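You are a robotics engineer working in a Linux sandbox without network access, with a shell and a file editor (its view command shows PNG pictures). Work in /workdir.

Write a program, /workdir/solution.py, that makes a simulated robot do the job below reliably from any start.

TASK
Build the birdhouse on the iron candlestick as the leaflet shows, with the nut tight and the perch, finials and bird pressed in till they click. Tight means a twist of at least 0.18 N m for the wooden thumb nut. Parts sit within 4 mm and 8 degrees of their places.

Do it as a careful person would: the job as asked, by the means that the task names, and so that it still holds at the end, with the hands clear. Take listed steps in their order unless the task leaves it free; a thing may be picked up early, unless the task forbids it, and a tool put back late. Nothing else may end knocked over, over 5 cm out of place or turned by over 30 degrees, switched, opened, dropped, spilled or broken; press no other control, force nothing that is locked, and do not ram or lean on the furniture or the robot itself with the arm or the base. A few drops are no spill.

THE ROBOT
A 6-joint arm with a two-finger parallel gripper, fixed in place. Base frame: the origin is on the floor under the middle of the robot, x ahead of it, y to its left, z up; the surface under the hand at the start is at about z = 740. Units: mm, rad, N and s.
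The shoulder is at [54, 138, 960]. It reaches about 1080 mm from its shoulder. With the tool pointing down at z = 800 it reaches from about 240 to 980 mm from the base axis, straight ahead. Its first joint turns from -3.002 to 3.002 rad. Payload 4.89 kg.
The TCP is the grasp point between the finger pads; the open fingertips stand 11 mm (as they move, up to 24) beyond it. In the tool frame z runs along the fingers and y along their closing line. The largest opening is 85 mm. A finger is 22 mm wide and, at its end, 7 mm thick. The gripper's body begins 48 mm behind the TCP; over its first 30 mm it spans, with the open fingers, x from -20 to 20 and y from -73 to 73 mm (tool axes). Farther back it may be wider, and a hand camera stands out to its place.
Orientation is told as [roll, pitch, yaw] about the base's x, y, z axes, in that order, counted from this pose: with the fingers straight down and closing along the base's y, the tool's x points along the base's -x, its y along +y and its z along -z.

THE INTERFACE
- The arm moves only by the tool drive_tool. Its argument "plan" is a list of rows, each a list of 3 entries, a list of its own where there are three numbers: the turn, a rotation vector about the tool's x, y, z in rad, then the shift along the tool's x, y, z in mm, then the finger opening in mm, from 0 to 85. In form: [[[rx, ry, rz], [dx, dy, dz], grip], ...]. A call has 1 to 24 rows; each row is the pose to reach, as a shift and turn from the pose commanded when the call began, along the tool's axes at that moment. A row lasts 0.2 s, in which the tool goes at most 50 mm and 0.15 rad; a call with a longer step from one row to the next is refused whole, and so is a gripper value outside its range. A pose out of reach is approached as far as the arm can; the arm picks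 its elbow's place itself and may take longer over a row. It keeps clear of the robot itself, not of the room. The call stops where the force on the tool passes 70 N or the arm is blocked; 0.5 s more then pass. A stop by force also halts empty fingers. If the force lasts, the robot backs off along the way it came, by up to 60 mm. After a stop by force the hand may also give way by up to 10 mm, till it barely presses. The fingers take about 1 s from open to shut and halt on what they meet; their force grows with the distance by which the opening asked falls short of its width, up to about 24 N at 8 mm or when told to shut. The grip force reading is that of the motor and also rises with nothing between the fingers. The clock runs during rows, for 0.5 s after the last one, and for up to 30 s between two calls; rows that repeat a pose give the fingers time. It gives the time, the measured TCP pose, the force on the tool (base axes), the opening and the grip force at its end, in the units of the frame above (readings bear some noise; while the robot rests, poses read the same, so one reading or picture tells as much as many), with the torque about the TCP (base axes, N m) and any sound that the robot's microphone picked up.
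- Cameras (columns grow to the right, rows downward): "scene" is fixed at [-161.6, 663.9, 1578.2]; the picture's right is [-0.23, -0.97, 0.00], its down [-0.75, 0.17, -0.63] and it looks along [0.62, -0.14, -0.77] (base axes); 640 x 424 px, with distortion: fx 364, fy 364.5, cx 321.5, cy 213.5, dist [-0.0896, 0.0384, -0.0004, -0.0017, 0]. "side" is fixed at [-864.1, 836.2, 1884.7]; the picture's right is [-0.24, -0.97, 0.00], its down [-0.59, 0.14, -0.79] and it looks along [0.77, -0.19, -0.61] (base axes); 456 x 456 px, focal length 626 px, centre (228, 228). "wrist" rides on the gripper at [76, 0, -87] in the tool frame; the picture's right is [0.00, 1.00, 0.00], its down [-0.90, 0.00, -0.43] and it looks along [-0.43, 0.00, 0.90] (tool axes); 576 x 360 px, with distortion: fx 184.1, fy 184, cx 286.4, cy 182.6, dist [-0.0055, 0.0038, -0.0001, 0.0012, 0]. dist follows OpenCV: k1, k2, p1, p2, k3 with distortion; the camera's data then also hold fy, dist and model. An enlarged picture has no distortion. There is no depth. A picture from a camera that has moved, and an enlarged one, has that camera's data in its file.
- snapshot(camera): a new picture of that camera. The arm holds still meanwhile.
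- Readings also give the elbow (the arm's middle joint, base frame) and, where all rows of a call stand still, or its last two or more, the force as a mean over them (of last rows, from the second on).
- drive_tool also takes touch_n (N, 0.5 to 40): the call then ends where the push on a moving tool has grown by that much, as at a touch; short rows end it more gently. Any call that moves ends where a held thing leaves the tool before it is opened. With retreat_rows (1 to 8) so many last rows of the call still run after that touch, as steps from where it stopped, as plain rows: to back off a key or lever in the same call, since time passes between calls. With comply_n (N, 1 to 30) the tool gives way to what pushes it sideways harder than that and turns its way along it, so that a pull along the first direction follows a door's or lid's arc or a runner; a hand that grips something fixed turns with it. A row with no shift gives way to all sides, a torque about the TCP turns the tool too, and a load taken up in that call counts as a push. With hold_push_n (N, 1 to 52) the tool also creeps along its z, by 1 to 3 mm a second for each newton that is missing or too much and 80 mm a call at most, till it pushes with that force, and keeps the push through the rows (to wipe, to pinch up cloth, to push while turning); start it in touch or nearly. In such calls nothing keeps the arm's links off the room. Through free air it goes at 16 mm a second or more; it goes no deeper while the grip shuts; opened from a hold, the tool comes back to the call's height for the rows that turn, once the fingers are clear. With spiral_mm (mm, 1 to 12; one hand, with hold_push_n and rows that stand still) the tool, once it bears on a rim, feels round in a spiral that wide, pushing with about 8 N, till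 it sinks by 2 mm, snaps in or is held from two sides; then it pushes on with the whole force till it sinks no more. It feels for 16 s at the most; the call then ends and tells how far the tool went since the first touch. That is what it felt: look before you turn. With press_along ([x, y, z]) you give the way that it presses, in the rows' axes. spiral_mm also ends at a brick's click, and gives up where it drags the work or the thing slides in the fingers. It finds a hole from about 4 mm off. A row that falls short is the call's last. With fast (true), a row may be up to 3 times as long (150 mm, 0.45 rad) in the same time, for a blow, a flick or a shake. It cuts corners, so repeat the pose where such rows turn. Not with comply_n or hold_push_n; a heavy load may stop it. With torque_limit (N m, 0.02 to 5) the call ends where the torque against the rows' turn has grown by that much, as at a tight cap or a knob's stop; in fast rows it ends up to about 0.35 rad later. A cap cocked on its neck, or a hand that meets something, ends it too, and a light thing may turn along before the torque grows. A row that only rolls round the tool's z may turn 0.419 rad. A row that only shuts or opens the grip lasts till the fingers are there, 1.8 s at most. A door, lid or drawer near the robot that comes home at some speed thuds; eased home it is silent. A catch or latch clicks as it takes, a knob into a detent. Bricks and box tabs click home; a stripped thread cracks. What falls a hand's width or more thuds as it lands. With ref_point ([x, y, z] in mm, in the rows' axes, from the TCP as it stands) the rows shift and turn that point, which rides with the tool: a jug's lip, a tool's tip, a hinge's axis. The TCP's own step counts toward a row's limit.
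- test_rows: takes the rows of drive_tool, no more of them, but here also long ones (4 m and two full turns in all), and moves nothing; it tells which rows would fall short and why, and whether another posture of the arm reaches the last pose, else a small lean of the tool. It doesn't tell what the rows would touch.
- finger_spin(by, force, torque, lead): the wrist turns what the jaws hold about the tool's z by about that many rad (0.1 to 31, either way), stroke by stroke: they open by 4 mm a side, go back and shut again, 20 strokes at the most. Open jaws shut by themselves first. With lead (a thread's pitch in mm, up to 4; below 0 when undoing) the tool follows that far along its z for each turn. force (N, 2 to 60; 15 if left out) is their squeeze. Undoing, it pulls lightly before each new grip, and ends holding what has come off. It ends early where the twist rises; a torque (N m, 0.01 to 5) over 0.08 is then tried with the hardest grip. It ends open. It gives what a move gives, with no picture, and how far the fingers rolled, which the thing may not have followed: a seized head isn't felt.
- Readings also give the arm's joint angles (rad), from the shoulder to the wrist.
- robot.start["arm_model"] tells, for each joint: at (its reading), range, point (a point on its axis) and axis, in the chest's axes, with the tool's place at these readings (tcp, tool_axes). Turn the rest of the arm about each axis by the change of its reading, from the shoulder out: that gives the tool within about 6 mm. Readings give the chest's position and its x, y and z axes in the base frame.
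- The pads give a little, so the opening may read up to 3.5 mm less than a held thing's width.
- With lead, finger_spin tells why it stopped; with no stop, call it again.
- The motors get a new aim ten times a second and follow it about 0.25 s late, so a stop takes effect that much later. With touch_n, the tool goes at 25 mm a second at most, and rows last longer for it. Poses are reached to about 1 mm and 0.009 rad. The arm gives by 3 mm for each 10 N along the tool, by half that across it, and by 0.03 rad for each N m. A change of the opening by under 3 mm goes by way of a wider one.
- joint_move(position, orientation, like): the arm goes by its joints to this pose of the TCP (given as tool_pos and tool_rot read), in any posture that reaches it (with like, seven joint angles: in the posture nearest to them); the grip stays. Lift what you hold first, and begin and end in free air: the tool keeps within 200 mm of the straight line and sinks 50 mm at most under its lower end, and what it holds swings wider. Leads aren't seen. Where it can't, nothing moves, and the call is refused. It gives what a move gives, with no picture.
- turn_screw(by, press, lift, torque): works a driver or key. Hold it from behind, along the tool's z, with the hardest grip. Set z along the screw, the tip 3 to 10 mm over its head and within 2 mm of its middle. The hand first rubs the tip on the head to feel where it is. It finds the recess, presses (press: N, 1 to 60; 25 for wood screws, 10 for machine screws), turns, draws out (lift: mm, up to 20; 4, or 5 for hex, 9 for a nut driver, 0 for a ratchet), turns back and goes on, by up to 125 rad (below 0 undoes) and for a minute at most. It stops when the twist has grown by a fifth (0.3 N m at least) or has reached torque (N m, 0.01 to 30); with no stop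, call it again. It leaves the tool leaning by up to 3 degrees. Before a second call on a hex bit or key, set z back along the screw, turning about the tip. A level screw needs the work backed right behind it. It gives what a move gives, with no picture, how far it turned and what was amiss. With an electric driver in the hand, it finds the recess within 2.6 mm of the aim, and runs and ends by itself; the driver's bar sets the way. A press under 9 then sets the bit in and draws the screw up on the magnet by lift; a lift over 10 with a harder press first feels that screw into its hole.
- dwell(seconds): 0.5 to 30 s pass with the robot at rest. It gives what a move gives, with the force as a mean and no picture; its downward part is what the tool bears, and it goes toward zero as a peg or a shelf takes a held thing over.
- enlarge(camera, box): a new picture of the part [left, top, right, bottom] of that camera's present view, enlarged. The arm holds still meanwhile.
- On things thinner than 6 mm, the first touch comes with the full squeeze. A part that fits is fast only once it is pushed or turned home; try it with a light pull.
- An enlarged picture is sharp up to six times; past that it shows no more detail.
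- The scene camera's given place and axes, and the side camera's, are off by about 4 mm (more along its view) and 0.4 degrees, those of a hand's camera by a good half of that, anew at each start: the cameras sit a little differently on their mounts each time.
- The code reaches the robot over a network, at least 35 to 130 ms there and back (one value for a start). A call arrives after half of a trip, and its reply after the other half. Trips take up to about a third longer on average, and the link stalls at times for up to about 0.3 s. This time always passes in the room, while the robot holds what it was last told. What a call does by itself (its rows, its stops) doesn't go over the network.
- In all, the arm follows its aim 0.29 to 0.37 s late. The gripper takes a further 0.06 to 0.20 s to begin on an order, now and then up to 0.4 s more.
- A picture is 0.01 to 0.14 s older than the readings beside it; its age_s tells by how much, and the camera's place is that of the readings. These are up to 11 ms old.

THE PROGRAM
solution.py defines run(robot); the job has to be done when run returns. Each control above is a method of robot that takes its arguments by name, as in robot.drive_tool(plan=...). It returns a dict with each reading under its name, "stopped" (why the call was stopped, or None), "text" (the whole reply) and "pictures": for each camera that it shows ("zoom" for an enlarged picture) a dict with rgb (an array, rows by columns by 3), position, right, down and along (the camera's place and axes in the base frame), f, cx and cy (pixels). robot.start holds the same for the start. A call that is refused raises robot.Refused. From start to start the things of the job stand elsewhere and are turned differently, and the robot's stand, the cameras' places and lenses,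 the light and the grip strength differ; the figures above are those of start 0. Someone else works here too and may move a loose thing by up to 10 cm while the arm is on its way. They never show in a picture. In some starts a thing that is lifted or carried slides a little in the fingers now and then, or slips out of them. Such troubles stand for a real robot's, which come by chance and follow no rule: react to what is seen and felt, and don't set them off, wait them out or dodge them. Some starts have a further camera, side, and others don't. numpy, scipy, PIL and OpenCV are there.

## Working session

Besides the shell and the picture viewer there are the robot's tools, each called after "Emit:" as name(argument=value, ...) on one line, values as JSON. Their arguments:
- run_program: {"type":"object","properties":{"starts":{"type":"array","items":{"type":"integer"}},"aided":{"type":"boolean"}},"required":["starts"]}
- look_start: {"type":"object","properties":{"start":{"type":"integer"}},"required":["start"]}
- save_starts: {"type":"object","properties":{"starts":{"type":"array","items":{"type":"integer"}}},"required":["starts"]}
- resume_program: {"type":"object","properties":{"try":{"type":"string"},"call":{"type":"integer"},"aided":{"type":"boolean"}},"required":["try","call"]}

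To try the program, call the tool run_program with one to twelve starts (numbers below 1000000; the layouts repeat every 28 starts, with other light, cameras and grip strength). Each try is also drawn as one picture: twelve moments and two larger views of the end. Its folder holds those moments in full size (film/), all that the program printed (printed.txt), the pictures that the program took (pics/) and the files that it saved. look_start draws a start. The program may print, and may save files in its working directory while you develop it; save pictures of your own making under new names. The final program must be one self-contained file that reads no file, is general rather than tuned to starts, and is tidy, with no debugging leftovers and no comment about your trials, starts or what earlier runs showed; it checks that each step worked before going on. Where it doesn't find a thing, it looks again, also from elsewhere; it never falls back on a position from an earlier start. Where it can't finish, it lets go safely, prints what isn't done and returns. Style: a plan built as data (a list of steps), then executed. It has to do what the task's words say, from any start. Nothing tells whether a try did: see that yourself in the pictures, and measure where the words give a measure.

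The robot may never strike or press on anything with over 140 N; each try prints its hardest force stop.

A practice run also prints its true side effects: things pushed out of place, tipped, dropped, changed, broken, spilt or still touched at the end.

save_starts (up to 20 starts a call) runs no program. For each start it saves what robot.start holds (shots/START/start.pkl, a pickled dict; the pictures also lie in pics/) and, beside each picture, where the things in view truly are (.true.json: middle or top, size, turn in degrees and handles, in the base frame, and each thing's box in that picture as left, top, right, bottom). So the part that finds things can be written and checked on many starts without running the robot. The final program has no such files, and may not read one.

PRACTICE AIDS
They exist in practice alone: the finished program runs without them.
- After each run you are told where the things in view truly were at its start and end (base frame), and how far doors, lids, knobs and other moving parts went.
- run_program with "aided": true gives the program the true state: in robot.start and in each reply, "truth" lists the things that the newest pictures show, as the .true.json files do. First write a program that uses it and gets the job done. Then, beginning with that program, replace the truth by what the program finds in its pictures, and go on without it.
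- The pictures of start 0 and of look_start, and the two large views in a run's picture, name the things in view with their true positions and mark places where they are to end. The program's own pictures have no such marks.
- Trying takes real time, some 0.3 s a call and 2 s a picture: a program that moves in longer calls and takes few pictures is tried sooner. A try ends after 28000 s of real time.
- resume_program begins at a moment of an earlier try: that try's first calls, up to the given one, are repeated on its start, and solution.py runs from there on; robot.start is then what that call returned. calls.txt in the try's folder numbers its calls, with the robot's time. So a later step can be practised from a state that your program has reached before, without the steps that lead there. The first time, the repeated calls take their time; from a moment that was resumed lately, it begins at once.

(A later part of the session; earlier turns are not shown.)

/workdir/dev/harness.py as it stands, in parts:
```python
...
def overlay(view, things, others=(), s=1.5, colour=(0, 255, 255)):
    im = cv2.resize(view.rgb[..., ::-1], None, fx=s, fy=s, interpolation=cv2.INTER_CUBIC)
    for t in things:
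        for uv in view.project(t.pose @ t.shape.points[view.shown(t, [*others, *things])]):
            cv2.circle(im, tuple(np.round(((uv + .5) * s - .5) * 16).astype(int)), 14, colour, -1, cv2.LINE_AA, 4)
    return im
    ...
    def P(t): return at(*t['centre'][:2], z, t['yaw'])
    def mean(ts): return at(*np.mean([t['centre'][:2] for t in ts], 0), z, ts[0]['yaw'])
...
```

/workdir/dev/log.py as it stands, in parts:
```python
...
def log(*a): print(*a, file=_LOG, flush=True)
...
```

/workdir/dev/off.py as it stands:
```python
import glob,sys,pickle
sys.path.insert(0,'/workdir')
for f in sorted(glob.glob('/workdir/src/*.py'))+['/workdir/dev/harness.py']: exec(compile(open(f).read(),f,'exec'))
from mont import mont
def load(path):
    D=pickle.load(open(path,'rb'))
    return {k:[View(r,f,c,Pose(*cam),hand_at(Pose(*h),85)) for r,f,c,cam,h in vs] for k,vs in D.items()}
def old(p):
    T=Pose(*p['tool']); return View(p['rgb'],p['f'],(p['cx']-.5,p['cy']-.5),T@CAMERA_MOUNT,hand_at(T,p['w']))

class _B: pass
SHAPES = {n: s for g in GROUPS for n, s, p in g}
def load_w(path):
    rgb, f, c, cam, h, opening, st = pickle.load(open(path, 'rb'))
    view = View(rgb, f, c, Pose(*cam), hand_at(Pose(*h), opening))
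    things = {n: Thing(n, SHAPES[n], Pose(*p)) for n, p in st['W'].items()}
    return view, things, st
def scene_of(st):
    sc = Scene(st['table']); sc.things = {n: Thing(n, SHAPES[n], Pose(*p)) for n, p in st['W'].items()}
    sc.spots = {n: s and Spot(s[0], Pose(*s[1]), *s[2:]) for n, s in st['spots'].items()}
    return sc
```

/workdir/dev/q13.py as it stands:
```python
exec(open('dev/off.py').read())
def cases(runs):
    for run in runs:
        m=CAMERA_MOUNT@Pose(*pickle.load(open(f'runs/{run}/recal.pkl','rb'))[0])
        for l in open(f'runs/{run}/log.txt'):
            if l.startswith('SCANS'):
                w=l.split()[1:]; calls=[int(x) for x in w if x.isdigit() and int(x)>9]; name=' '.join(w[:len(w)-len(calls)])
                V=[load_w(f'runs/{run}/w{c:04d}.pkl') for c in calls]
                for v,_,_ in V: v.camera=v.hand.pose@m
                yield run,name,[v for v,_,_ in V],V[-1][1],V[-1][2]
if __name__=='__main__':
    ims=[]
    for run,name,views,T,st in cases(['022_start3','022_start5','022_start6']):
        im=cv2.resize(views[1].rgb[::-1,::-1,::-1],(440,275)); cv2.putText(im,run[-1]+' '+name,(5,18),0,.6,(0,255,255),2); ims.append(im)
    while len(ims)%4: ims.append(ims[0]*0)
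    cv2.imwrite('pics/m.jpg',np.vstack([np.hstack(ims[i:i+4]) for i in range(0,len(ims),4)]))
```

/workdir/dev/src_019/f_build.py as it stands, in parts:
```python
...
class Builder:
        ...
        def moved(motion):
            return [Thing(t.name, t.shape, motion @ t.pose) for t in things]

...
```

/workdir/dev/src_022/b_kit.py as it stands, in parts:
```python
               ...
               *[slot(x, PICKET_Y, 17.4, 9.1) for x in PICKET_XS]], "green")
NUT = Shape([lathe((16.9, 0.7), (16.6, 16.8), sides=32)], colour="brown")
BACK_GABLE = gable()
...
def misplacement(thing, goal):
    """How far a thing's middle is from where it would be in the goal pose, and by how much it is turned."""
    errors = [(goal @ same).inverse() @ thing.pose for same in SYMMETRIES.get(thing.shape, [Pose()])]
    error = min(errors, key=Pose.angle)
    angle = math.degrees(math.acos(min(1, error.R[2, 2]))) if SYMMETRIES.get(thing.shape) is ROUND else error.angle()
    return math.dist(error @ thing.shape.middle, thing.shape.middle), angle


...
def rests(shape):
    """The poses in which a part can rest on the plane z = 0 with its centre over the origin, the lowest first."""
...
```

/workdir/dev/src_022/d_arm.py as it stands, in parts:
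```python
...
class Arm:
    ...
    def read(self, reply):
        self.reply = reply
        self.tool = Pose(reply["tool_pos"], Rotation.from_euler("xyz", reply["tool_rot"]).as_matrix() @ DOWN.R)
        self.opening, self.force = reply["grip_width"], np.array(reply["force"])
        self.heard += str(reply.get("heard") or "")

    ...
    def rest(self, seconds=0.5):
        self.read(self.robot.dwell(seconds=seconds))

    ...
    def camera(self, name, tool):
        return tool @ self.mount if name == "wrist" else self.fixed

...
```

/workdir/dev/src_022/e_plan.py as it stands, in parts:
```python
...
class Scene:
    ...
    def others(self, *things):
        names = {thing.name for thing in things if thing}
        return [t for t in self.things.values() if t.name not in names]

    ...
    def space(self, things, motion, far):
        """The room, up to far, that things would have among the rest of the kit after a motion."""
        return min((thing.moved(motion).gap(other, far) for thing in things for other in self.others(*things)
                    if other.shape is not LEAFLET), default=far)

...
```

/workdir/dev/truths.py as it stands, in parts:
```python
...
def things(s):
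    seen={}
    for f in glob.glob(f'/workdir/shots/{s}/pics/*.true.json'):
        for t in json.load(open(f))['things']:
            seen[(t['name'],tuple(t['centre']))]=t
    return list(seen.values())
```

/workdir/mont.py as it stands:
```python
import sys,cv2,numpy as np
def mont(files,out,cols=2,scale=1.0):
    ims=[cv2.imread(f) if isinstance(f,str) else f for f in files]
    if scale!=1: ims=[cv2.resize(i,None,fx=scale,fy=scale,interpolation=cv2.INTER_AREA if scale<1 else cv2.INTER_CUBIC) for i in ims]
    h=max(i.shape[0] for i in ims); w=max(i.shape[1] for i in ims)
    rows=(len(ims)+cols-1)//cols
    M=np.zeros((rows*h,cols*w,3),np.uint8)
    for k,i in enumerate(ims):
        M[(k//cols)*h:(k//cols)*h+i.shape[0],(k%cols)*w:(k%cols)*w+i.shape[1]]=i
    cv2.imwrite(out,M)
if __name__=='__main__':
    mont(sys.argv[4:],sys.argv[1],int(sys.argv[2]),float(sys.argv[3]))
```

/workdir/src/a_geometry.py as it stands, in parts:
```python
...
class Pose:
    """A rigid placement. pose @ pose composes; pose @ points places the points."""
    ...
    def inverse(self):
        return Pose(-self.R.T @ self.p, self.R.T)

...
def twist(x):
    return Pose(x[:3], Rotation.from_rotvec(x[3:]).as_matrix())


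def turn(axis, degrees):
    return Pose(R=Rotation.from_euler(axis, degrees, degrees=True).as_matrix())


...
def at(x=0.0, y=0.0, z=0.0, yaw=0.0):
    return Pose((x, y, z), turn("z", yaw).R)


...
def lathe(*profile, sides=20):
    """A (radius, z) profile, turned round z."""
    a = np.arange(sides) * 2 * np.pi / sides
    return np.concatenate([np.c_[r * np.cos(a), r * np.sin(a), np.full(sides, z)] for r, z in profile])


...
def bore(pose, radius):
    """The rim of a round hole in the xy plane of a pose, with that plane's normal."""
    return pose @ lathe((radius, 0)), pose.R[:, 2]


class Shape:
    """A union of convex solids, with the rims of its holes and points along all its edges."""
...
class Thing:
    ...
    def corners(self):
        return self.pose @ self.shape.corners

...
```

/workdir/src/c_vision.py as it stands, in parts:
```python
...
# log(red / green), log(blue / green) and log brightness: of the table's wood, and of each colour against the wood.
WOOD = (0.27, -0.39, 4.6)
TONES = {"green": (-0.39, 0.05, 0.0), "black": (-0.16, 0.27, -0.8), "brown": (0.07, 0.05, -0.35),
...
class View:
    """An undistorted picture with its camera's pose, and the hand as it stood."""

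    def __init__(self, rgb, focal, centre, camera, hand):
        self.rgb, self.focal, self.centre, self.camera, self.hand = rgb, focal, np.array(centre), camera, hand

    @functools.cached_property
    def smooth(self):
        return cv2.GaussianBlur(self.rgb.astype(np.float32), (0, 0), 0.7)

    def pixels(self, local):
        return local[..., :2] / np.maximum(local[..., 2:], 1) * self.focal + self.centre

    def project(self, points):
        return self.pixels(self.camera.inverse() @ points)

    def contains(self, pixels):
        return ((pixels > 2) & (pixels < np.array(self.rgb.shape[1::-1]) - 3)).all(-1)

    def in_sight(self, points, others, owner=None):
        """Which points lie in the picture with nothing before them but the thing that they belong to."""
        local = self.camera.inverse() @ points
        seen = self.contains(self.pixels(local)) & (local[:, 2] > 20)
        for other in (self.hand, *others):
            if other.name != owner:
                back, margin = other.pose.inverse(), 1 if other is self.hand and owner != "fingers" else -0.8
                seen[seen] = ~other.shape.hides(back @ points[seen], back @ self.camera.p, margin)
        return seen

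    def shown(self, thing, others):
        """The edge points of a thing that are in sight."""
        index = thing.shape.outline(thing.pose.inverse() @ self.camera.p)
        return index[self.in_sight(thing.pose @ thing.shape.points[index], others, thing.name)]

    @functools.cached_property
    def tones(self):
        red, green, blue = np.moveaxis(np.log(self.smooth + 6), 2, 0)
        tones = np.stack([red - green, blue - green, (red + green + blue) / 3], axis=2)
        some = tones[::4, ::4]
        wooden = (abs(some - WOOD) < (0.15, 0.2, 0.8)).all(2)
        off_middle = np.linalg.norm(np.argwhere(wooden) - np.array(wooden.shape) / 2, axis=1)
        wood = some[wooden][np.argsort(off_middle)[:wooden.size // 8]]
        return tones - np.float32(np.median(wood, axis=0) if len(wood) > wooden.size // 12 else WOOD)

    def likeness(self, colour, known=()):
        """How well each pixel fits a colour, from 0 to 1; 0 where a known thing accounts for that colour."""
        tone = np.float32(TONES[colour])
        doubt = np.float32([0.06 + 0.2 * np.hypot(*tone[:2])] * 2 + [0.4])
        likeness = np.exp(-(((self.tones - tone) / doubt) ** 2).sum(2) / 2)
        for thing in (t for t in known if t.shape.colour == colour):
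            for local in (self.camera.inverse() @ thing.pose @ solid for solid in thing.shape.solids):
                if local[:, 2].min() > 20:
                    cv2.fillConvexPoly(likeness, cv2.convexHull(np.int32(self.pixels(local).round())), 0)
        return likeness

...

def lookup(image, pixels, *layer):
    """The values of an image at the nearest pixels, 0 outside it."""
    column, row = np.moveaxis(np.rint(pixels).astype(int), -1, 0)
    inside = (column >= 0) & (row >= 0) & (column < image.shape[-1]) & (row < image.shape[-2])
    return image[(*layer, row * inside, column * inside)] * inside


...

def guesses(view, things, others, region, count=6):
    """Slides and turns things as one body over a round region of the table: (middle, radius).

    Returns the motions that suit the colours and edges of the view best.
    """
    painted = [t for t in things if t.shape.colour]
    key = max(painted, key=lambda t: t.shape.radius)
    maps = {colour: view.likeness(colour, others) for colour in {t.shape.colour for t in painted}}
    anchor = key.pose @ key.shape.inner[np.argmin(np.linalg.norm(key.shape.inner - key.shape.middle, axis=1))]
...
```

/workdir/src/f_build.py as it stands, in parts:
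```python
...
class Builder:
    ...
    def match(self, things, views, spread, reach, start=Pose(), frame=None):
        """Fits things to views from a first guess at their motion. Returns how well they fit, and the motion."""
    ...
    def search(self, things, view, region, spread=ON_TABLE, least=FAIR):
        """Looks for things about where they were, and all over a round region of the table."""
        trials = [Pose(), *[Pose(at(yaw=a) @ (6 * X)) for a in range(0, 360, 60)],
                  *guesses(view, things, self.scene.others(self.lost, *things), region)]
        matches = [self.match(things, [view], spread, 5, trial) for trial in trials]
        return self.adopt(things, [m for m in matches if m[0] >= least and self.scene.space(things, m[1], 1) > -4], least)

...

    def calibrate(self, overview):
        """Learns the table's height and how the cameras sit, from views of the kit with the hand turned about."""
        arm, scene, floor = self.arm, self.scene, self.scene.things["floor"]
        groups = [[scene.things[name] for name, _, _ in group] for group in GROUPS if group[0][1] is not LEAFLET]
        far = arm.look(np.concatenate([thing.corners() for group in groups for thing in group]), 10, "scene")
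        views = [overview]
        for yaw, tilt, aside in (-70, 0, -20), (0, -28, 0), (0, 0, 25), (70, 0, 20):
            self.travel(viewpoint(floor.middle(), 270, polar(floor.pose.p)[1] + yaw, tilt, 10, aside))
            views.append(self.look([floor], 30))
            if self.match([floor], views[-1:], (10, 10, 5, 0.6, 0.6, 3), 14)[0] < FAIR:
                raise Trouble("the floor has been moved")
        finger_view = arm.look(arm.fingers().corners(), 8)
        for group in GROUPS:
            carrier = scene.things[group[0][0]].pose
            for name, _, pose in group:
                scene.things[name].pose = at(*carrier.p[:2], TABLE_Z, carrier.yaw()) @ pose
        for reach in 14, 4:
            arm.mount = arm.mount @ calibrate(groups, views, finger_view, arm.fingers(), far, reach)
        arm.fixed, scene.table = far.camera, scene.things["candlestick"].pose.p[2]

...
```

View /workdir/pics/m.jpg

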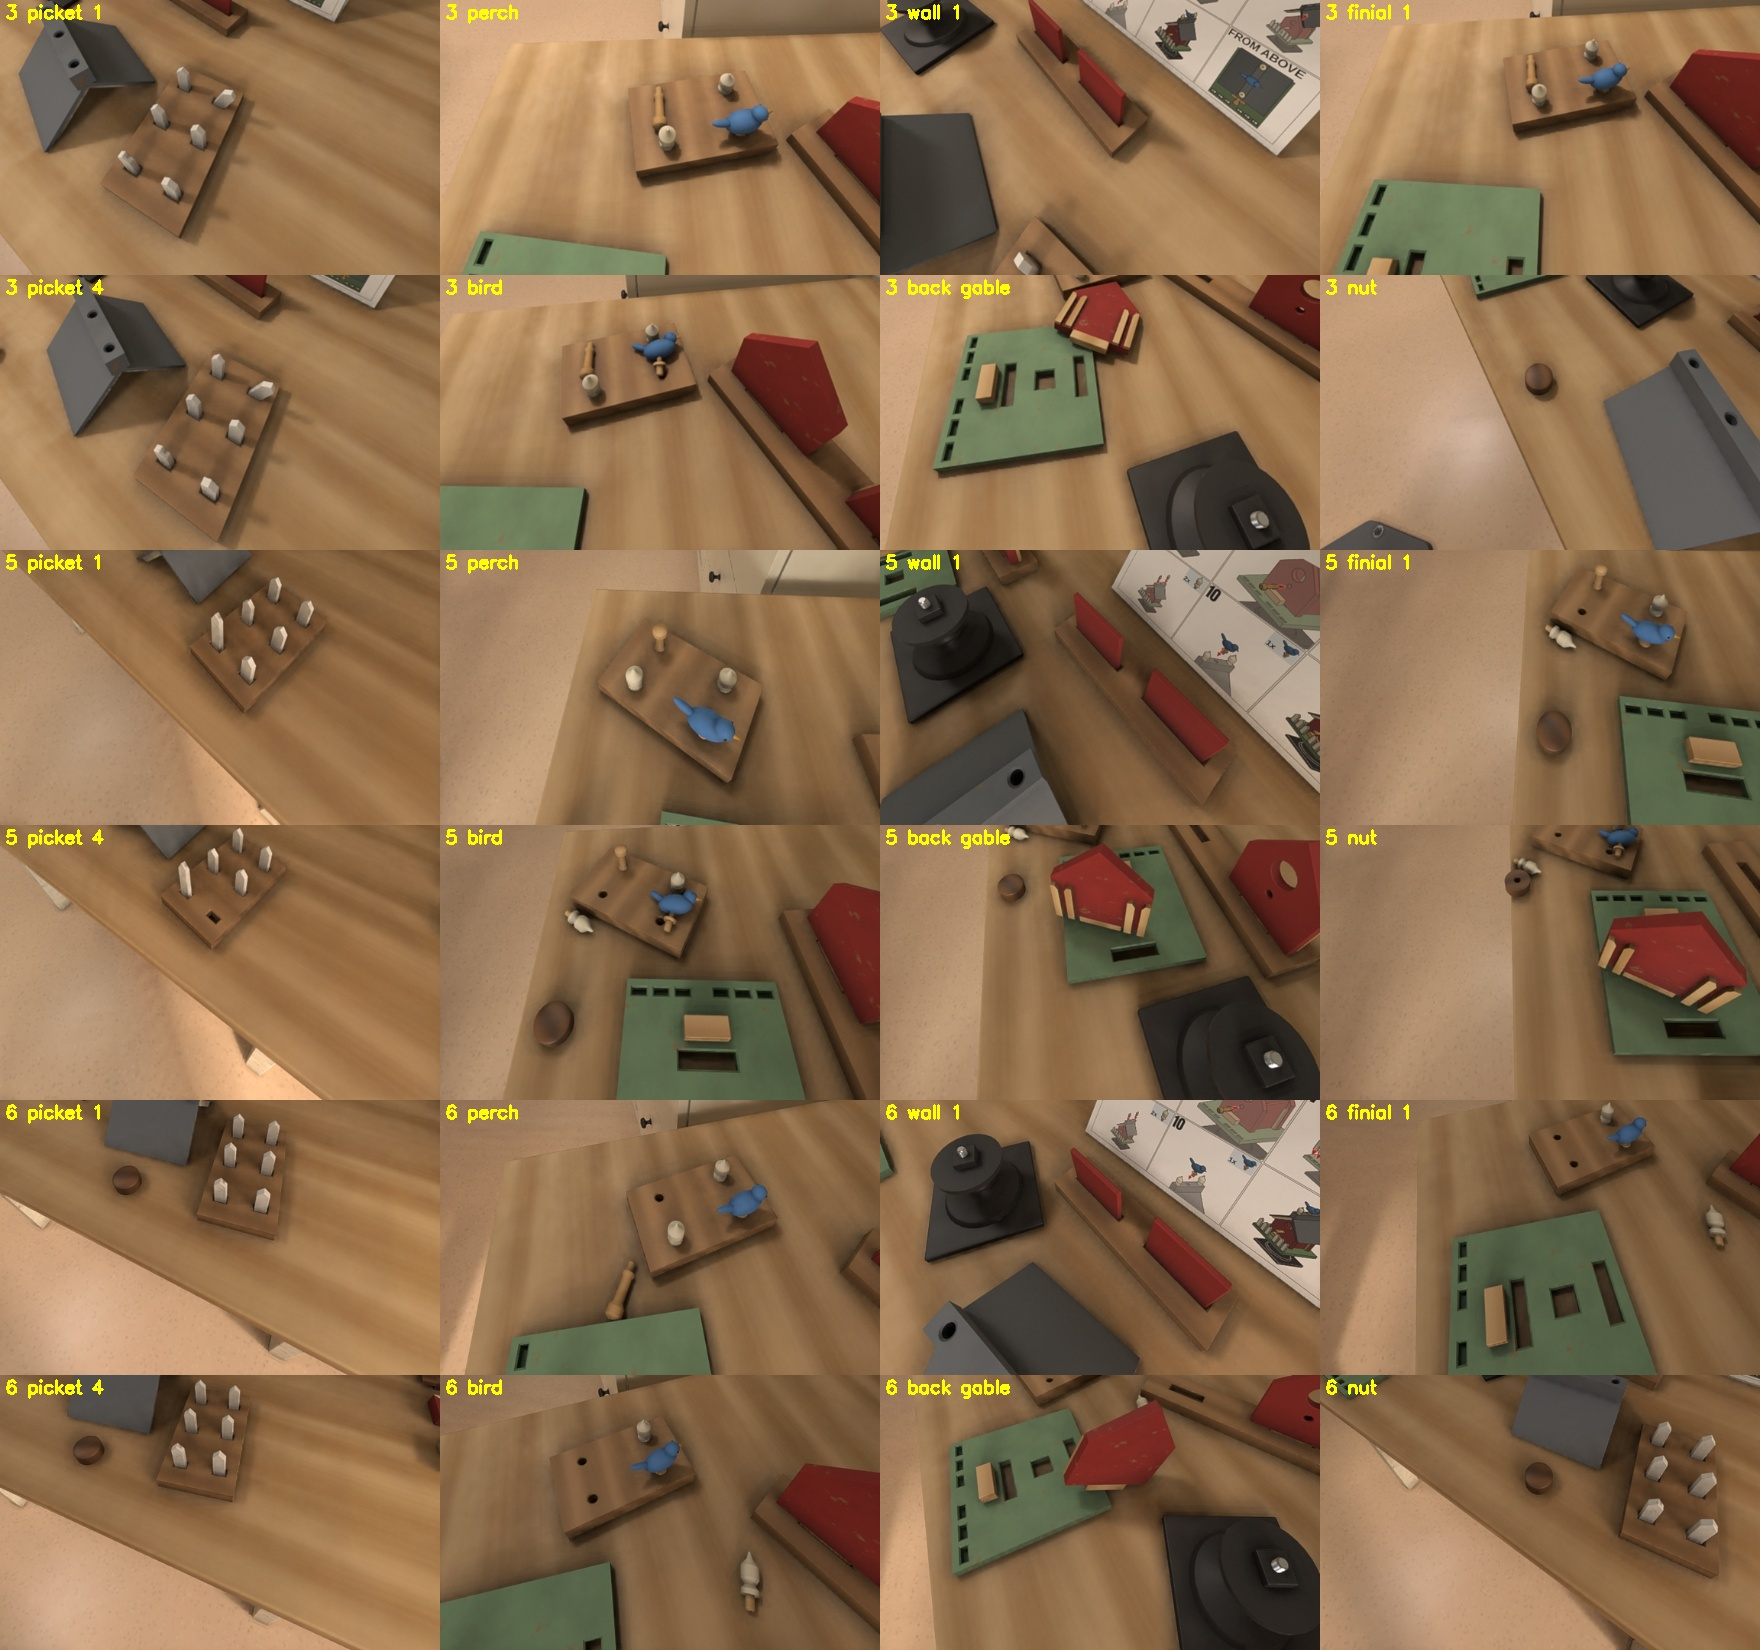

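```bash
cd /workdir && python3 - <<'E'
p='src/c_vision.py'; s=open(p).read()
a=s.index('    @functools.cached_property\n    def edge_maps'); b=s.index('def lookup(')
s=s[:a]+'''    @functools.cached_property
    def edge_maps(self):
        """For each of eight directions, how clearly an edge runs that way through each pixel."""
        dx, dy = (cv2.Sobel(self.smooth, -1, *order, scale=0.25) for order in ((1, 0), (0, 1)))
        xx, yy, xy = (dx * dx).sum(2), (dy * dy).sum(2), (dx * dy).sum(2)
        strength, across = (xx + yy) / (xx + yy + 150), np.arctan2(2 * xy, xx - yy) / 2
        return [strength * np.sin(across - k * math.pi / 8) ** 12 for k in range(8)]

    def patch(self, local):
        """The rows and columns of the pixels that a convex solid covers; its corners are in the camera's frame."""
        mask = np.zeros(self.rgb.shape[:2], np.uint8)
        if local[:, 2].min() > 10:
            cv2.fillConvexPoly(mask, cv2.convexHull(np.int32(self.pixels(local).round())), 1)
        return np.nonzero(mask)

    def depth_map(self, things):
        """How far from the camera's plane the nearest of the things lies at each pixel."""
        depth = np.full(self.rgb.shape[:2], 1e4, np.float32)
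        for thing in things:
            placed = self.camera.inverse() @ thing.pose
            for solid, planes in zip(thing.shape.solids, thing.shape.planes):
                rows, columns = self.patch(placed @ solid)
                normals = planes[:, :3] @ placed.R.T
                offsets = planes[:, 3] - normals @ placed.p
                rays = np.c_[(np.c_[columns, rows] - self.centre) / self.focal, np.ones(len(rows))]
                entry = offsets[offsets > 0] / np.maximum(1e-3, -rays @ normals[offsets > 0].T)
                depth[rows, columns] = np.minimum(depth[rows, columns], entry.max(1, initial=0))
        return depth


'''+s[b:]
s=s.replace('''            for local in (self.camera.inverse() @ thing.pose @ solid for solid in thing.shape.solids):
                if local[:, 2].min() > 20:
                    cv2.fillConvexPoly(likeness, cv2.convexHull(np.int32(self.pixels(local).round())), 0)
''','''            for solid in thing.shape.solids:
                likeness[self.patch(self.camera.inverse() @ thing.pose @ solid)] = 0
''')
a=s.index('def guesses('); b=s.index('def calibrate(')
s=s[:a]+'''class Clues:
    """What a view shows of some things that are sought, once the known things are accounted for."""

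    def __init__(self, view, sought, known):
        self.view, self.depth = view, view.depth_map([view.hand, *known])
        self.colours = {t.shape.colour: view.likeness(t.shape.colour, known) for t in sought if t.shape.colour}
        unexplained = np.ones_like(self.depth)
        for thing in known:
            for point in thing.pose @ thing.shape.points[view.shown(thing, known)]:
                cv2.circle(unexplained, np.int32(view.project(point).round()), 2, 0, -1)
        unexplained *= cv2.erode(self.depth, np.ones((7, 7))) > 140
        self.edges = np.array([sum(cv2.dilate(m * unexplained, np.ones((size, size))) for size in (3, 7, 13)) / 3
                               for m in view.edge_maps])

    def place(self, points):
        """The pixels of points, and which of them are in sight."""
        local = self.view.camera.inverse() @ points
        pixels = self.view.pixels(local)
        return pixels, local[..., 2] < lookup(self.depth, pixels) + 2


class Hunt:
    """Looks for things that move as one body, by how well the colours and edges of some views suit them.

    A trial is a row of six: where the anchor, a point inside the largest thing, goes, and the turn about it.
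    """

    def __init__(self, things, views, known):
        self.clues, self.random = [Clues(view, things, known) for view in views], np.random.default_rng(0)
        self.painted = [t for t in things if t.shape.colour]
        key = self.key = max(self.painted, key=lambda t: t.shape.radius)
        self.anchor = key.pose @ min(key.shape.inner, key=lambda point: math.dist(point, key.shape.middle))
        self.step = np.clip(key.shape.radius / 8, 4, 16)
        edges = np.concatenate([np.c_[t.pose @ t.shape.points - self.anchor, t.shape.tangent @ t.pose.R.T,
                                      t.shape.left @ t.pose.R.T, t.shape.right @ t.pose.R.T, t.shape.sharp]
                                for t in things])
        share = np.concatenate([t.shape.weight * (1 if t.shape.colour else 0.3) for t in things])
        self.edges = np.split(self.random.choice(edges, 400, p=share / share.sum()), [3, 6, 9, 12], 1)

    def rate(self, trials, with_edges=True):
        spin, spots = Rotation.from_rotvec(-trials[:, 3:]).as_matrix(), trials[:, None, :3]
        colour, edge = np.zeros((2, 2, len(trials)))
        for clues, thing in itertools.product(self.clues, self.painted):
            pixels, seen = clues.place(spots + (thing.pose @ thing.shape.inner - self.anchor) @ spin)
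            colour += (lookup(clues.colours[thing.shape.colour], pixels) * seen).sum(1), seen.sum(1) + 10
        if not with_edges:
            return colour[0] / colour[1]
        points, tangent, left, right = (vectors @ spin for vectors in self.edges[:4])
        points += spots
        for clues in self.clues:
            a, b = (np.einsum("ijk,ijk->ij", clues.view.camera.p - points, side) > 0 for side in (left, right))
            pixels, seen = clues.place(points)
            seen &= (a != b) | ((self.edges[4].T > 0) & a & b)
            dx, dy = np.moveaxis(clues.view.project(points + tangent) - pixels, 2, 0)
            layer = np.rint(np.arctan2(dy, dx) * 8 / np.pi).astype(int) % 8
            edge += (lookup(clues.edges, pixels, layer) * seen).sum(1), seen.sum(1) + 10
        return colour[0] / colour[1] * edge[0] / edge[1]

    def best(self, trials, count, apart=0.0, with_edges=True):
        """The best trials, so many steps apart."""
        scores = [self.rate(chunk, with_edges) for chunk in np.array_split(trials, 1 + len(trials) // 500)]
        trials, chosen = trials[np.argsort(-np.concatenate(scores))], []
        turns = Rotation.from_rotvec(trials[:, 3:]).as_quat()
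        while apart and len(trials) and len(chosen) < count:
            chosen.append(trials[0])
            keep = ((abs(trials - trials[0])[:, :3].max(1) > apart * self.step)
                    | (abs(turns @ turns[0]) < math.cos(math.radians(apart * 5))))
            trials, turns = trials[keep], turns[keep]
        return np.array(chosen or trials[:count])

    def improve(self, trials, freedom, scatters, count):
        """Scatters the best trials again and again, along and about the axes that are free. Returns motions."""
        for scatter in scatters:
            trials = self.best(trials, 60, 1.5)
            more = np.tile(trials, (30, 1))
            noise = self.random.normal(0, scatter, more.shape) * freedom * np.repeat([self.step, 0.17], 3)
            turns = Rotation.from_rotvec(noise[:, 3:]) * Rotation.from_rotvec(more[:, 3:])
            trials = np.r_[trials, np.c_[more[:, :3] + noise[:, :3], turns.as_rotvec()]]
        return [twist(trial) @ Pose(-self.anchor) for trial in self.best(trials, count, 2.5)]

    def grid(self, region, heights, step):
        middle, radius = region
        return np.array([(middle[0] + x, middle[1] + y, z) for z in heights
                         for x, y in itertools.product(np.arange(-radius, radius, step), repeat=2)
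                         if math.hypot(x, y) < radius])

    def on_table(self, region):
        """The likeliest motions that slide and turn the things over a round region of the table: (middle, radius)."""
        clues, spots = self.clues[0], self.grid(region, self.anchor[2:], self.step)
        view, colour = clues.view, clues.colours[self.key.shape.colour]
        size = (round(4 * self.key.shape.radius * view.focal / (view.camera.p[2] - self.anchor[2])),) * 2
        pixels, seen = clues.place(spots)
        merit = seen * lookup((colour - cv2.blur(colour, size)) * (cv2.blur(view.likeness("wood"), size) > 0.05), pixels)
        spots = spots[np.argsort(-merit)[:min(1500, (merit > 0.15).sum())]]
        if not len(spots):
            return []
        turned = [np.c_[spots, np.tile(yaw * Z, (len(spots), 1))] for yaw in np.radians(range(0, 360, 10))]
        trials = np.concatenate([self.best(group, 200, with_edges=False) for group in turned])
        return self.improve(trials, (1, 1, 0, 0, 0, 1), (0.7, 0.4, 0.2), 6)

    def anywhere(self, region, heights):
        """The likeliest motions that leave a single part in any attitude over a round region of the table."""
        shape, count = self.key.shape, 4000
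        spots = self.grid(region, np.arange(*heights, 1.5 * self.step), 1.5 * self.step)
        merit, sightings = np.zeros((2, len(spots)))
        for clues in self.clues:
            width = shape.radius * clues.view.focal / math.dist(clues.view.camera.p, spots.mean(0))
            clue = (cv2.GaussianBlur(clues.colours[shape.colour], (0, 0), width / 6)
                    * cv2.GaussianBlur(clues.edges.max(0), (0, 0), width / 2))
            pixels, seen = clues.place(spots)
            merit += np.where(seen, np.log(lookup(clue, pixels) + 0.01), math.log(0.05))
        spots, trials = spots[np.argsort(-merit)[:3000]], []
        lying = Rotation.from_matrix([rest.R @ self.key.pose.R.T for rest in rests(shape)])
        while len(spots) and len(trials) < 5:
            near = np.linalg.norm(spots - spots[0], axis=1) < shape.radius
            yaws = Rotation.from_rotvec(self.random.uniform(0, 2 * np.pi, (count, 1)) * Z)
            turns = np.r_[(yaws * lying[self.random.integers(len(lying), size=count)]).as_rotvec(),
                          Rotation.from_quat(self.random.normal(size=(count, 4))).as_rotvec()]
            places = self.random.choice(spots[near][:40], 2 * count) + self.random.normal(0, self.step / 2, (2 * count, 3))
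            trials.append(self.best(np.c_[places, turns], 1000, with_edges=False))
            spots = spots[~near]
        return self.improve(np.concatenate(trials), 1, (1, 0.7, 0.5, 0.3), 16)


'''+s[b:]
s=s.replace("        merit, sightings = np.zeros((2, len(spots)))\n","        merit = np.zeros(len(spots))\n")
open(p,'w').write(s)
p='src/f_build.py'; s=open(p).read()
s=s.replace("*guesses(view, things, self.scene.others(self.lost, *things), region)]","*Hunt(things, [view], self.scene.others(self.lost, *things)).on_table(region)]")
open(p,'w').write(s)
p='src/b_kit.py'; s=open(p).read()
s=s.replace('NUT = Shape([lathe((16.9, 0.7), (16.6, 16.8), sides=32)], colour="brown")','NUT = Shape([lathe((16.9, 0.7), (16.6, 16.8), sides=32)], [bore(at(z=0.7) @ turn("x", 180), 4.3)], "brown")')
open(p,'w').write(s)
E
cat > dev/q14.py <<'E'
exec(open('dev/q13.py').read().split("if __name__")[0])
import time
ims=[]
for run,name,views,T,st in cases(sys.argv[2:]):
    b=Builder.__new__(Builder); b.scene=scene_of(st); b.held=None; part=b.lost=b.scene.things[name]
    t0=time.time(); h=Hunt([part],views,b.scene.others(part)); t1=time.time()
    tr=h.anywhere((part.middle(),170),(743,900)); t2=time.time()
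    ms=sorted([b.match([part],views,(5,5,5,10,10,10),5,m,Pose(part.middle())) for m in tr],key=lambda m:-m[0])
    best=part.moved(ms[0][1])
    alt=[(round(float(q),2),)+tuple(round(x) for x in misplacement(part.moved(m),best.pose)) for q,m in ms]
    print(run[-1],name,'%.0f %.0f %.0f s'%(t1-t0,t2-t1,time.time()-t2),'%.2f'%ms[0][0],'n',sum(a[1]<2 and a[2]<6 for a in alt),'alt',[a for a in alt if a[1]>=2 or a[2]>=6][:2],'low %.1f'%(best.corners()[:,2].min()-740),'up',best.pose.R[2],flush=True)
    row=[]
    for v in views[:2]:
        c=v.project(best.middle()); r=max(40,1.3*best.shape.radius*v.focal/math.dist(v.camera.p,best.middle()))
        im=cv2.warpAffine(overlay(v,[best],b.scene.others(part),s=3),np.c_[np.eye(2)*100/r/3,100-c*100/r],(200,200),flags=cv2.INTER_AREA)[::-1,::-1].copy(); cv2.putText(im,run[-1]+' '+name+' %.2f'%ms[0][0],(3,14),0,.45,(255,255,255),1); row.append(im)
    ims.append(np.hstack(row))
while len(ims)%4: ims.append(ims[0]*0)
cv2.imwrite(sys.argv[1],np.vstack([np.hstack(ims[i:i+4]) for i in range(0,len(ims),4)]))
E
export OMP_NUM_THREADS=1 OPENBLAS_NUM_THREADS=1; (timeout 570 python3 -u dev/q14.py pics/m1.png 022_start3 022_start6 > /tmp/a.txt 2>&1 &  timeout 570 python3 -u dev/q14.py pics/m2.png 022_start5 > /tmp/b.txt 2>&1; wait); cat /tmp/a.txt /tmp/b.txt; python3 -c "
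import cv2,numpy as np;cv2.imwrite('pics/m.jpg',np.vstack([cv2.imread('pics/m1.png'),cv2.imread('pics/m2.png')]))"
```

```text
3 picket 1 1 2 1 s 0.90 n 2 alt [(0.65, 5, 178), (0.55, 1, 178)] low 7.4 up [-0.34  0.05  0.94]
3 perch 1 2 1 s 0.43 n 1 alt [(0.36, 21, 90), (0.36, 20, 91)] low 6.1 up [ 0.88 -0.3   0.37]
3 wall 1 1 2 1 s 0.78 n 3 alt [(0.78, 2, 1), (0.77, 2, 1)] low 5.5 up [-0.    0.02  1.  ]
3 finial 1 1 2 1 s 0.68 n 2 alt [(0.57, 2, 169), (0.56, 2, 174)] low 11.7 up [ 0.02 -0.01  1.  ]
3 picket 4 1 2 1 s 0.93 n 1 alt [(0.77, 54, 19), (0.76, 54, 19)] low 7.6 up [-0.31  0.06  0.95]
3 bird 1 2 1 s 0.74 n 2 alt [(0.6, 2, 14), (0.59, 4, 28)] low 22.0 up [ 0.04 -0.99  0.17]
3 back gable 1 2 1 s 0.33 n 1 alt [(0.31, 3, 174), (0.3, 7, 37)] low -17.9 up [-0.17 -0.95 -0.26]
3 nut 1 2 1 s 0.84 n 13 alt [(0.53, 2, 28), (0.43, 3, 30)] low 0.3 up [0.   0.02 1.  ]
6 picket 1 1 2 1 s 0.89 n 6 alt [(0.79, 1, 8), (0.75, 8, 178)] low 6.0 up [-0.03 -0.01  1.  ]
6 perch 1 2 1 s 0.62 n 8 alt [(0.59, 2, 6), (0.45, 28, 104)] low 0.3 up [0.1  0.99 0.03]
6 wall 1 1 2 1 s 0.78 n 1 alt [(0.66, 7, 8), (0.66, 3, 2)] low 2.3 up [ 0.04 -0.09  1.  ]
6 finial 1 1 2 1 s 0.25 n 1 alt [(0.24, 7, 13), (0.24, 8, 26)] low 116.5 up [ 0.58 -0.22  0.79]
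6 picket 4 1 2 1 s 0.94 n 3 alt [(0.9, 48, 3), (0.89, 47, 2)] low 6.5 up [-0.01 -0.    1.  ]
6 bird 1 2 1 s 0.86 n 2 alt [(0.52, 2, 23), (0.48, 3, 24)] low 11.3 up [-0.01 -0.02  1.  ]
6 back gable 1 2 1 s 0.38 n 1 alt [(0.31, 16, 126), (0.25, 15, 98)] low 10.7 up [ 0.94 -0.08 -0.34]
6 nut 1 2 1 s 0.87 n 12 alt [(0.57, 1, 18), (0.56, 1, 16)] low -0.0 up [-0. -0.  1.]
5 picket 1 1 3 1 s 0.92 n 4 alt [(0.86, 1, 8), (0.72, 6, 180)] low 6.5 up [ 0.32 -0.24  0.92]
5 perch 1 2 1 s 0.40 n 4 alt [(0.37, 3, 10), (0.36, 6, 164)] low 20.1 up [ 0.26  0.44 -0.86]
5 wall 1 1 2 1 s 0.66 n 3 alt [(0.55, 17, 90), (0.52, 6, 89)] low 3.8 up [-0.02  0.01  1.  ]
5 finial 1 1 2 1 s 0.69 n 3 alt [(0.59, 4, 35), (0.57, 5, 70)] low -1.0 up [0.2  0.98 0.06]
5 picket 4 1 2 1 s 0.90 n 3 alt [(0.62, 5, 177), (0.6, 1, 24)] low 7.7 up [ 0.3  -0.22  0.93]
5 bird 1 2 1 s 0.79 n 1 alt [(0.75, 5, 22), (0.7, 2, 11)] low 21.2 up [ 0.12 -0.98  0.18]
5 back gable 1 2 1 s 0.78 n 1 alt [(0.42, 11, 180), (0.37, 9, 176)] low 11.6 up [ 0. -0.  1.]
5 nut 1 2 1 s 0.79 n 10 alt [(0.5, 4, 15), (0.48, 4, 31)] low 0.8 up [-0.01  0.01 -1.  ]
```

View /workdir/pics/m.jpg

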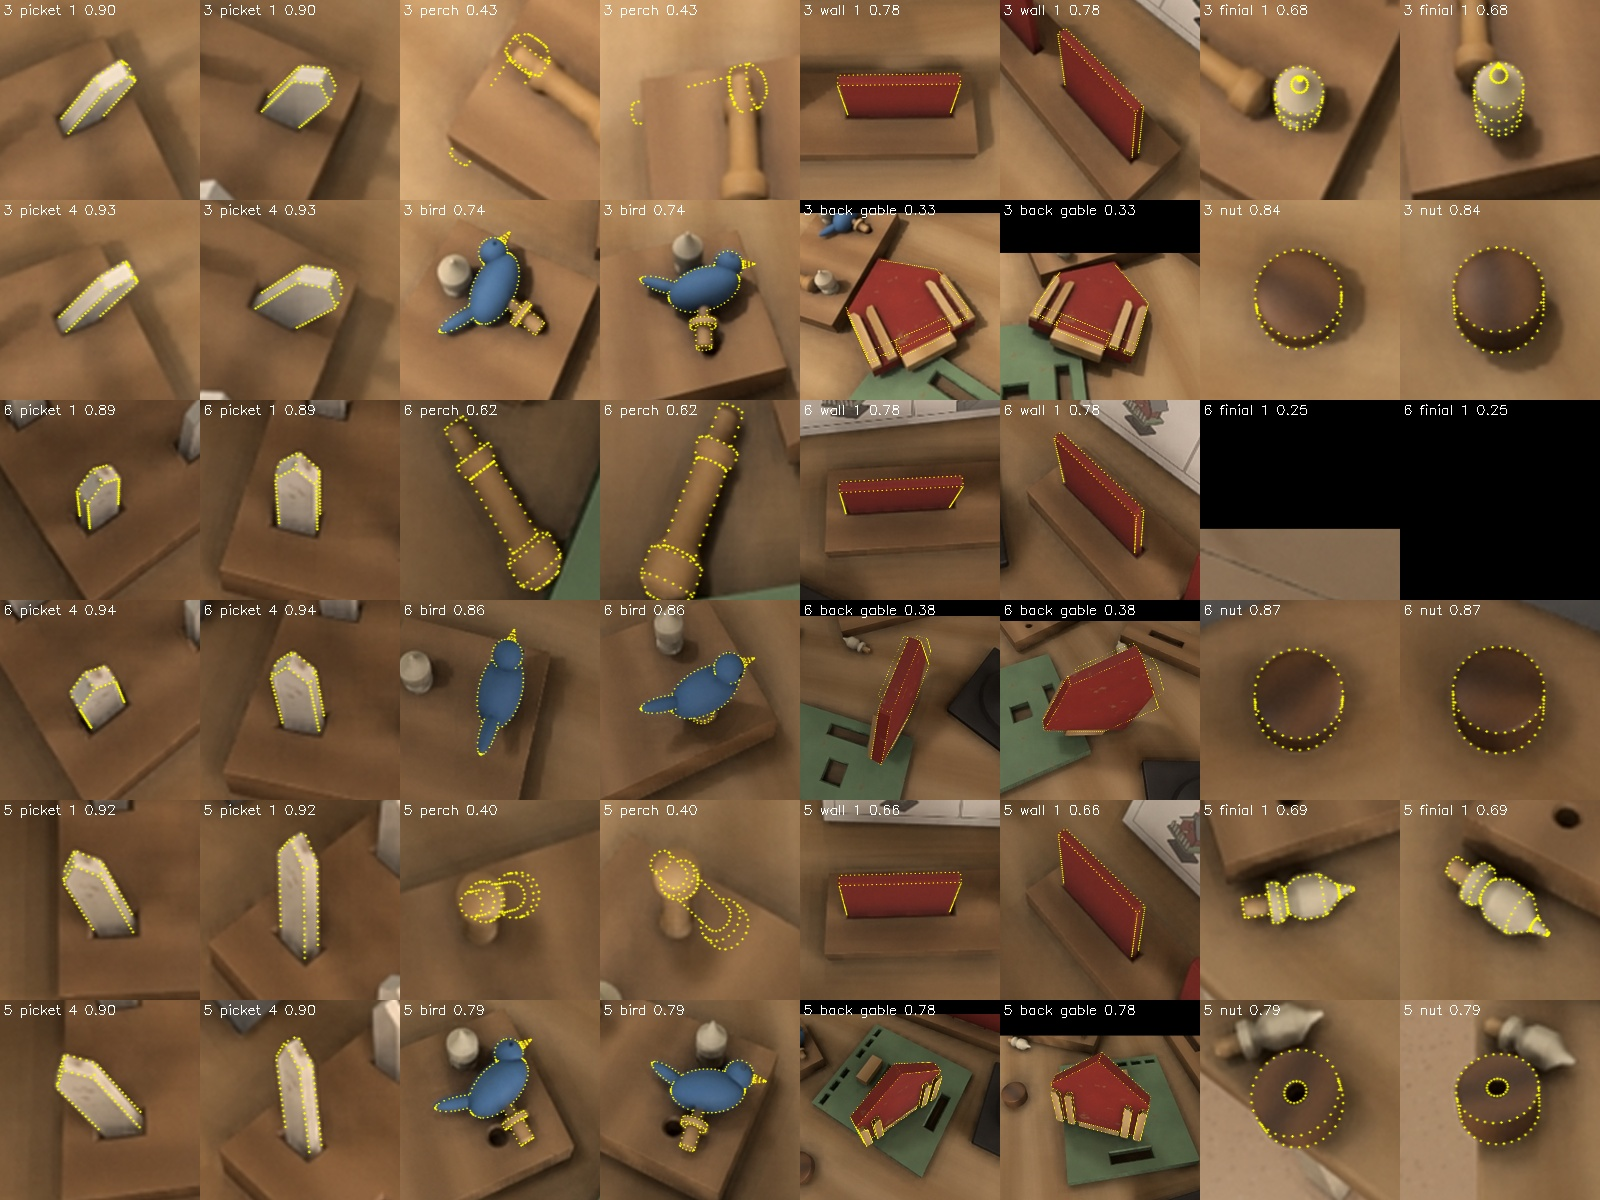

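```bash
cd /workdir && cat > dev/q15.py <<'E'
exec(open('dev/off.py').read())
for run in ['022_start3','022_start5','022_start6','019_start1','019_start2','019_start3','019_start6','019_start8','019_start7']:
    n=0
    for f in sorted(glob.glob(f'runs/{run}/w*.pkl'))[1:]:
        v,T,st=load_w(f)
        if st['held']=='perch' or 'perch' not in T or not st['spots'].get('perch') or st['spots']['perch'][0]!='tray': continue
        p=T['perch']; P=p.pose@p.shape.inner; P=P[v.in_sight(P,list(T.values()),'perch')]
        if len(P)<30: continue
        px=v.project(P).round().astype(int); t=v.tones[px[:,1],px[:,0]]
        Q=T['tray'].pose@np.array([(x,y,21.6) for x in (-10,0,10) for y in range(-60,60,10)]); Q=Q[v.in_sight(Q,list(T.values()),'tray')]; qx=v.project(Q).round().astype(int)
        print(run,f[-8:-4],'perch',np.median(t,0),t.std(0),'tray',np.median(v.tones[qx[:,1],qx[:,0]],0)); n+=1
        if n>1: break
E
python3 dev/q15.py
```

```text
022_start3 0057 perch [-0.04 -0.03  0.25] [0.01 0.02 0.03] tray [ 0.    0.01 -0.02]
022_start3 0061 perch [-0.02  0.    0.16] [0.01 0.02 0.07] tray [ 0.03 -0.04 -0.5 ]
022_start5 0092 perch [ 0.01 -0.07  0.07] [0.01 0.04 0.17] tray [ 0.01 -0.01  0.02]
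022_start5 0096 perch [-0.01 -0.02  0.11] [0.01 0.02 0.1 ] tray [-0.01  0.03 -0.  ]
022_start6 0014 perch [ 0.04 -0.06  0.22] [0.02 0.03 0.12] tray [ 0.06 -0.04 -0.09]
022_start6 0056 perch [-0.03 -0.02  0.31] [0.01 0.02 0.07] tray [-0.    0.   -0.02]
019_start1 0041 perch [ 0.08 -0.08 -0.39] [0.04 0.05 0.3 ] tray [ 0.05 -0.01 -0.12]
019_start1 0052 perch [ 0.06 -0.06 -0.45] [0.04 0.04 0.31] tray [ 0.03 -0.   -0.08]
019_start2 0017 perch [ 0.06 -0.05 -0.02] [0.02 0.04 0.15] tray [ 0.05 -0.03 -0.15]
019_start2 0021 perch [ 0.06 -0.07 -0.04] [0.01 0.02 0.12] tray [ 0.04 -0.01 -0.08]
019_start3 0076 perch [ 0.09 -0.09 -0.51] [0.05 0.06 0.31] tray [ 0.04  0.   -0.07]
019_start3 0214 perch [-0.04 -0.03  0.26] [0.01 0.02 0.02] tray [ 0.    0.   -0.03]
019_start6 0013 perch [ 0.04 -0.06  0.16] [0.02 0.02 0.13] tray [ 0.06 -0.04 -0.09]
019_start7 0017 perch [ 0.03 -0.1  -0.27] [0.03 0.04 0.19] tray [ 0.02 -0.04 -0.23]
019_start7 0026 perch [ 0.04 -0.08 -0.14] [0.03 0.03 0.18] tray [ 0.04 -0.03 -0.15]
```

```bash
cd /workdir && python3 - <<'E'
p='src/c_vision.py'; s=open(p).read()
s=s.replace('''    def improve(self, trials, freedom, scatters, count):
        """Scatters the best trials again and again, along and about the axes that are free. Returns motions."""
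        for scatter in scatters:
            trials = self.best(trials, 60, 1.5)
''','''    def improve(self, trials, freedom, scatters, count):
        """Scatters the best trials again and again, along and about the axes that are free."""
        for scatter in scatters:
            trials = self.best(trials, 60, 1 + 2 * scatter)
''')
s=s.replace('''        return [twist(trial) @ Pose(-self.anchor) for trial in self.best(trials, count, 2.5)]
''','''        return self.best(trials, count, 2.5)

    def motions(self, trials):
        return [twist(trial) @ Pose(-self.anchor) for trial in trials]
''')
s=s.replace("return self.improve(trials, (1, 1, 0, 0, 0, 1), (0.7, 0.4, 0.2), 6)","return self.motions(self.improve(trials, (1, 1, 0, 0, 0, 1), (0.7, 0.4, 0.2), 6))")
s=s.replace('''        return self.improve(np.concatenate(trials), 1, (1, 0.7, 0.5, 0.3), 16)
''','''        trials = self.improve(np.concatenate(trials), 1, (1, 0.7, 0.5), 8)
        own = Rotation.from_matrix(self.key.pose.R)
        flips = [own * Rotation.from_euler("xy", (x, y), degrees=True) * own.inv() for x in (0, 180) for y in range(0, 360, 15)]
        flipped = [np.r_[trial[:3], (Rotation.from_rotvec(trial[3:]) * flip).as_rotvec()] for trial in trials for flip in flips]
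        trials = self.improve(np.r_[flipped, trials], 1, (0.8, 0.6, 0.4, 0.3, 0.2), 24)
        return self.motions(trials)
''')
s=s.replace("(xx + yy + 150)","(xx + yy + EDGE_K)").replace("WOOD = (0.27","EDGE_K = 80\nWOOD = (0.27")
open(p,'w').write(s)
E
python3 - <<'E'
p='/workdir/dev/q14.py'; s=open(p).read()
s=s.replace("    best=part.moved","    ms=[m for m in ms if part.moved(m[1]).corners()[:,2].min()>737 and b.scene.space([part],m[1],1)>-99] or ms\n    best=part.moved")
s=s.replace("170)","210)")
open(p,'w').write(s)
E
cat > dev/r14.sh <<'E'
export OMP_NUM_THREADS=1 OPENBLAS_NUM_THREADS=1; (timeout 570 python3 -u dev/q14.py pics/m1.png 022_start3 022_start6 > /tmp/a.txt 2>&1 &  timeout 570 python3 -u dev/q14.py pics/m2.png 022_start5 > /tmp/b.txt 2>&1; wait); cat /tmp/a.txt /tmp/b.txt; python3 -c "
import cv2,numpy as np;cv2.imwrite('pics/m.jpg',np.vstack([cv2.imread('pics/m1.png'),cv2.imread('pics/m2.png')]))"
E
sh dev/r14.sh
```

```text
3 picket 1 1 3 1 s 0.90 n 3 alt [(0.5, 6, 32), (0.5, 4, 169)] low 6.9 up [ 0.37 -0.03  0.93]
3 perch 1 3 1 s 0.42 n 1 alt [(0.41, 22, 134), (0.41, 23, 42)] low -0.3 up [-0.42  0.06 -0.9 ]
3 wall 1 1 3 1 s 0.78 n 4 alt [(0.62, 8, 4), (0.6, 8, 5)] low 3.9 up [-0.    0.01 -1.  ]
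3 finial 1 1 3 1 s 0.57 n 3 alt [(0.56, 3, 14), (0.56, 2, 168)] low 13.2 up [ 0.26  0.05 -0.97]
3 picket 4 1 3 1 s 0.92 n 2 alt [(0.8, 55, 15), (0.77, 55, 15)] low 7.5 up [-0.31  0.06  0.95]
3 bird 1 3 1 s 0.76 n 1 alt [(0.61, 3, 11), (0.6, 2, 28)] low 22.2 up [ 0.03 -0.98  0.18]
3 back gable 1 3 1 s 0.38 n 1 alt [(0.32, 46, 86), (0.32, 52, 140)] low -61.6 up [0.84 0.48 0.24]
3 nut 1 3 1 s 0.84 n 14 alt [(0.57, 4, 15), (0.57, 4, 13)] low 0.3 up [ 0.03 -0.02  1.  ]
6 picket 1 1 3 1 s 0.89 n 4 alt [(0.76, 7, 180), (0.75, 8, 179)] low 6.1 up [-0.02  0.    1.  ]
6 perch 1 3 1 s 0.62 n 10 alt [(0.51, 1, 177), (0.47, 1, 176)] low 0.4 up [0.89 0.45 0.03]
6 wall 1 1 3 1 s 0.80 n 1 alt [(0.7, 4, 2), (0.64, 5, 3)] low 2.6 up [ 0.04 -0.08  1.  ]
6 finial 1 1 3 1 s 0.49 n 2 alt [(0.44, 5, 17), (0.38, 11, 41)] low -1.2 up [ 1.   -0.03  0.06]
6 picket 4 1 3 1 s 0.93 n 3 alt [(0.89, 47, 1), (0.89, 47, 1)] low 6.3 up [-0.01 -0.    1.  ]
6 bird 1 3 1 s 0.83 n 1 alt [(0.5, 3, 14), (0.46, 2, 31)] low 11.5 up [ 0.   -0.01  1.  ]
6 back gable 1 4 2 s 0.72 n 1 alt [(0.52, 5, 180), (0.41, 10, 134)] low -0.4 up [-0.4  -0.06  0.91]
6 nut 1 3 1 s 0.90 n 14 alt [(0.52, 3, 16)] low -0.2 up [-0.02 -0.    1.  ]
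5 picket 1 1 3 1 s 0.92 n 3 alt [(0.67, 6, 180), (0.67, 6, 180)] low 6.7 up [ 0.31 -0.24  0.92]
5 perch 1 3 1 s 0.53 n 2 alt [(0.47, 10, 29), (0.46, 8, 24)] low 10.2 up [0.06 0.05 1.  ]
5 wall 1 1 3 1 s 0.67 n 2 alt [(0.66, 3, 1), (0.65, 3, 1)] low 7.3 up [ 0.01 -0.02  1.  ]
5 finial 1 1 3 1 s 0.71 n 7 alt [(0.58, 3, 31), (0.53, 5, 27)] low -0.6 up [ 0.71 -0.7  -0.02]
5 picket 4 1 3 1 s 0.88 n 4 alt [(0.61, 4, 179), (0.61, 7, 179)] low 7.9 up [ 0.3  -0.22  0.93]
5 bird 1 3 1 s 0.79 n 1 alt [(0.73, 4, 20), (0.65, 3, 21)] low 21.3 up [ 0.11 -0.98  0.19]
5 back gable 1 3 1 s 0.78 n 1 alt [(0.46, 6, 179), (0.43, 11, 180)] low 11.6 up [ 0. -0.  1.]
5 nut 1 4 1 s 0.80 n 14 alt [(0.71, 1, 177), (0.7, 0, 177)] low 0.8 up [ 0.01  0.   -1.  ]
```

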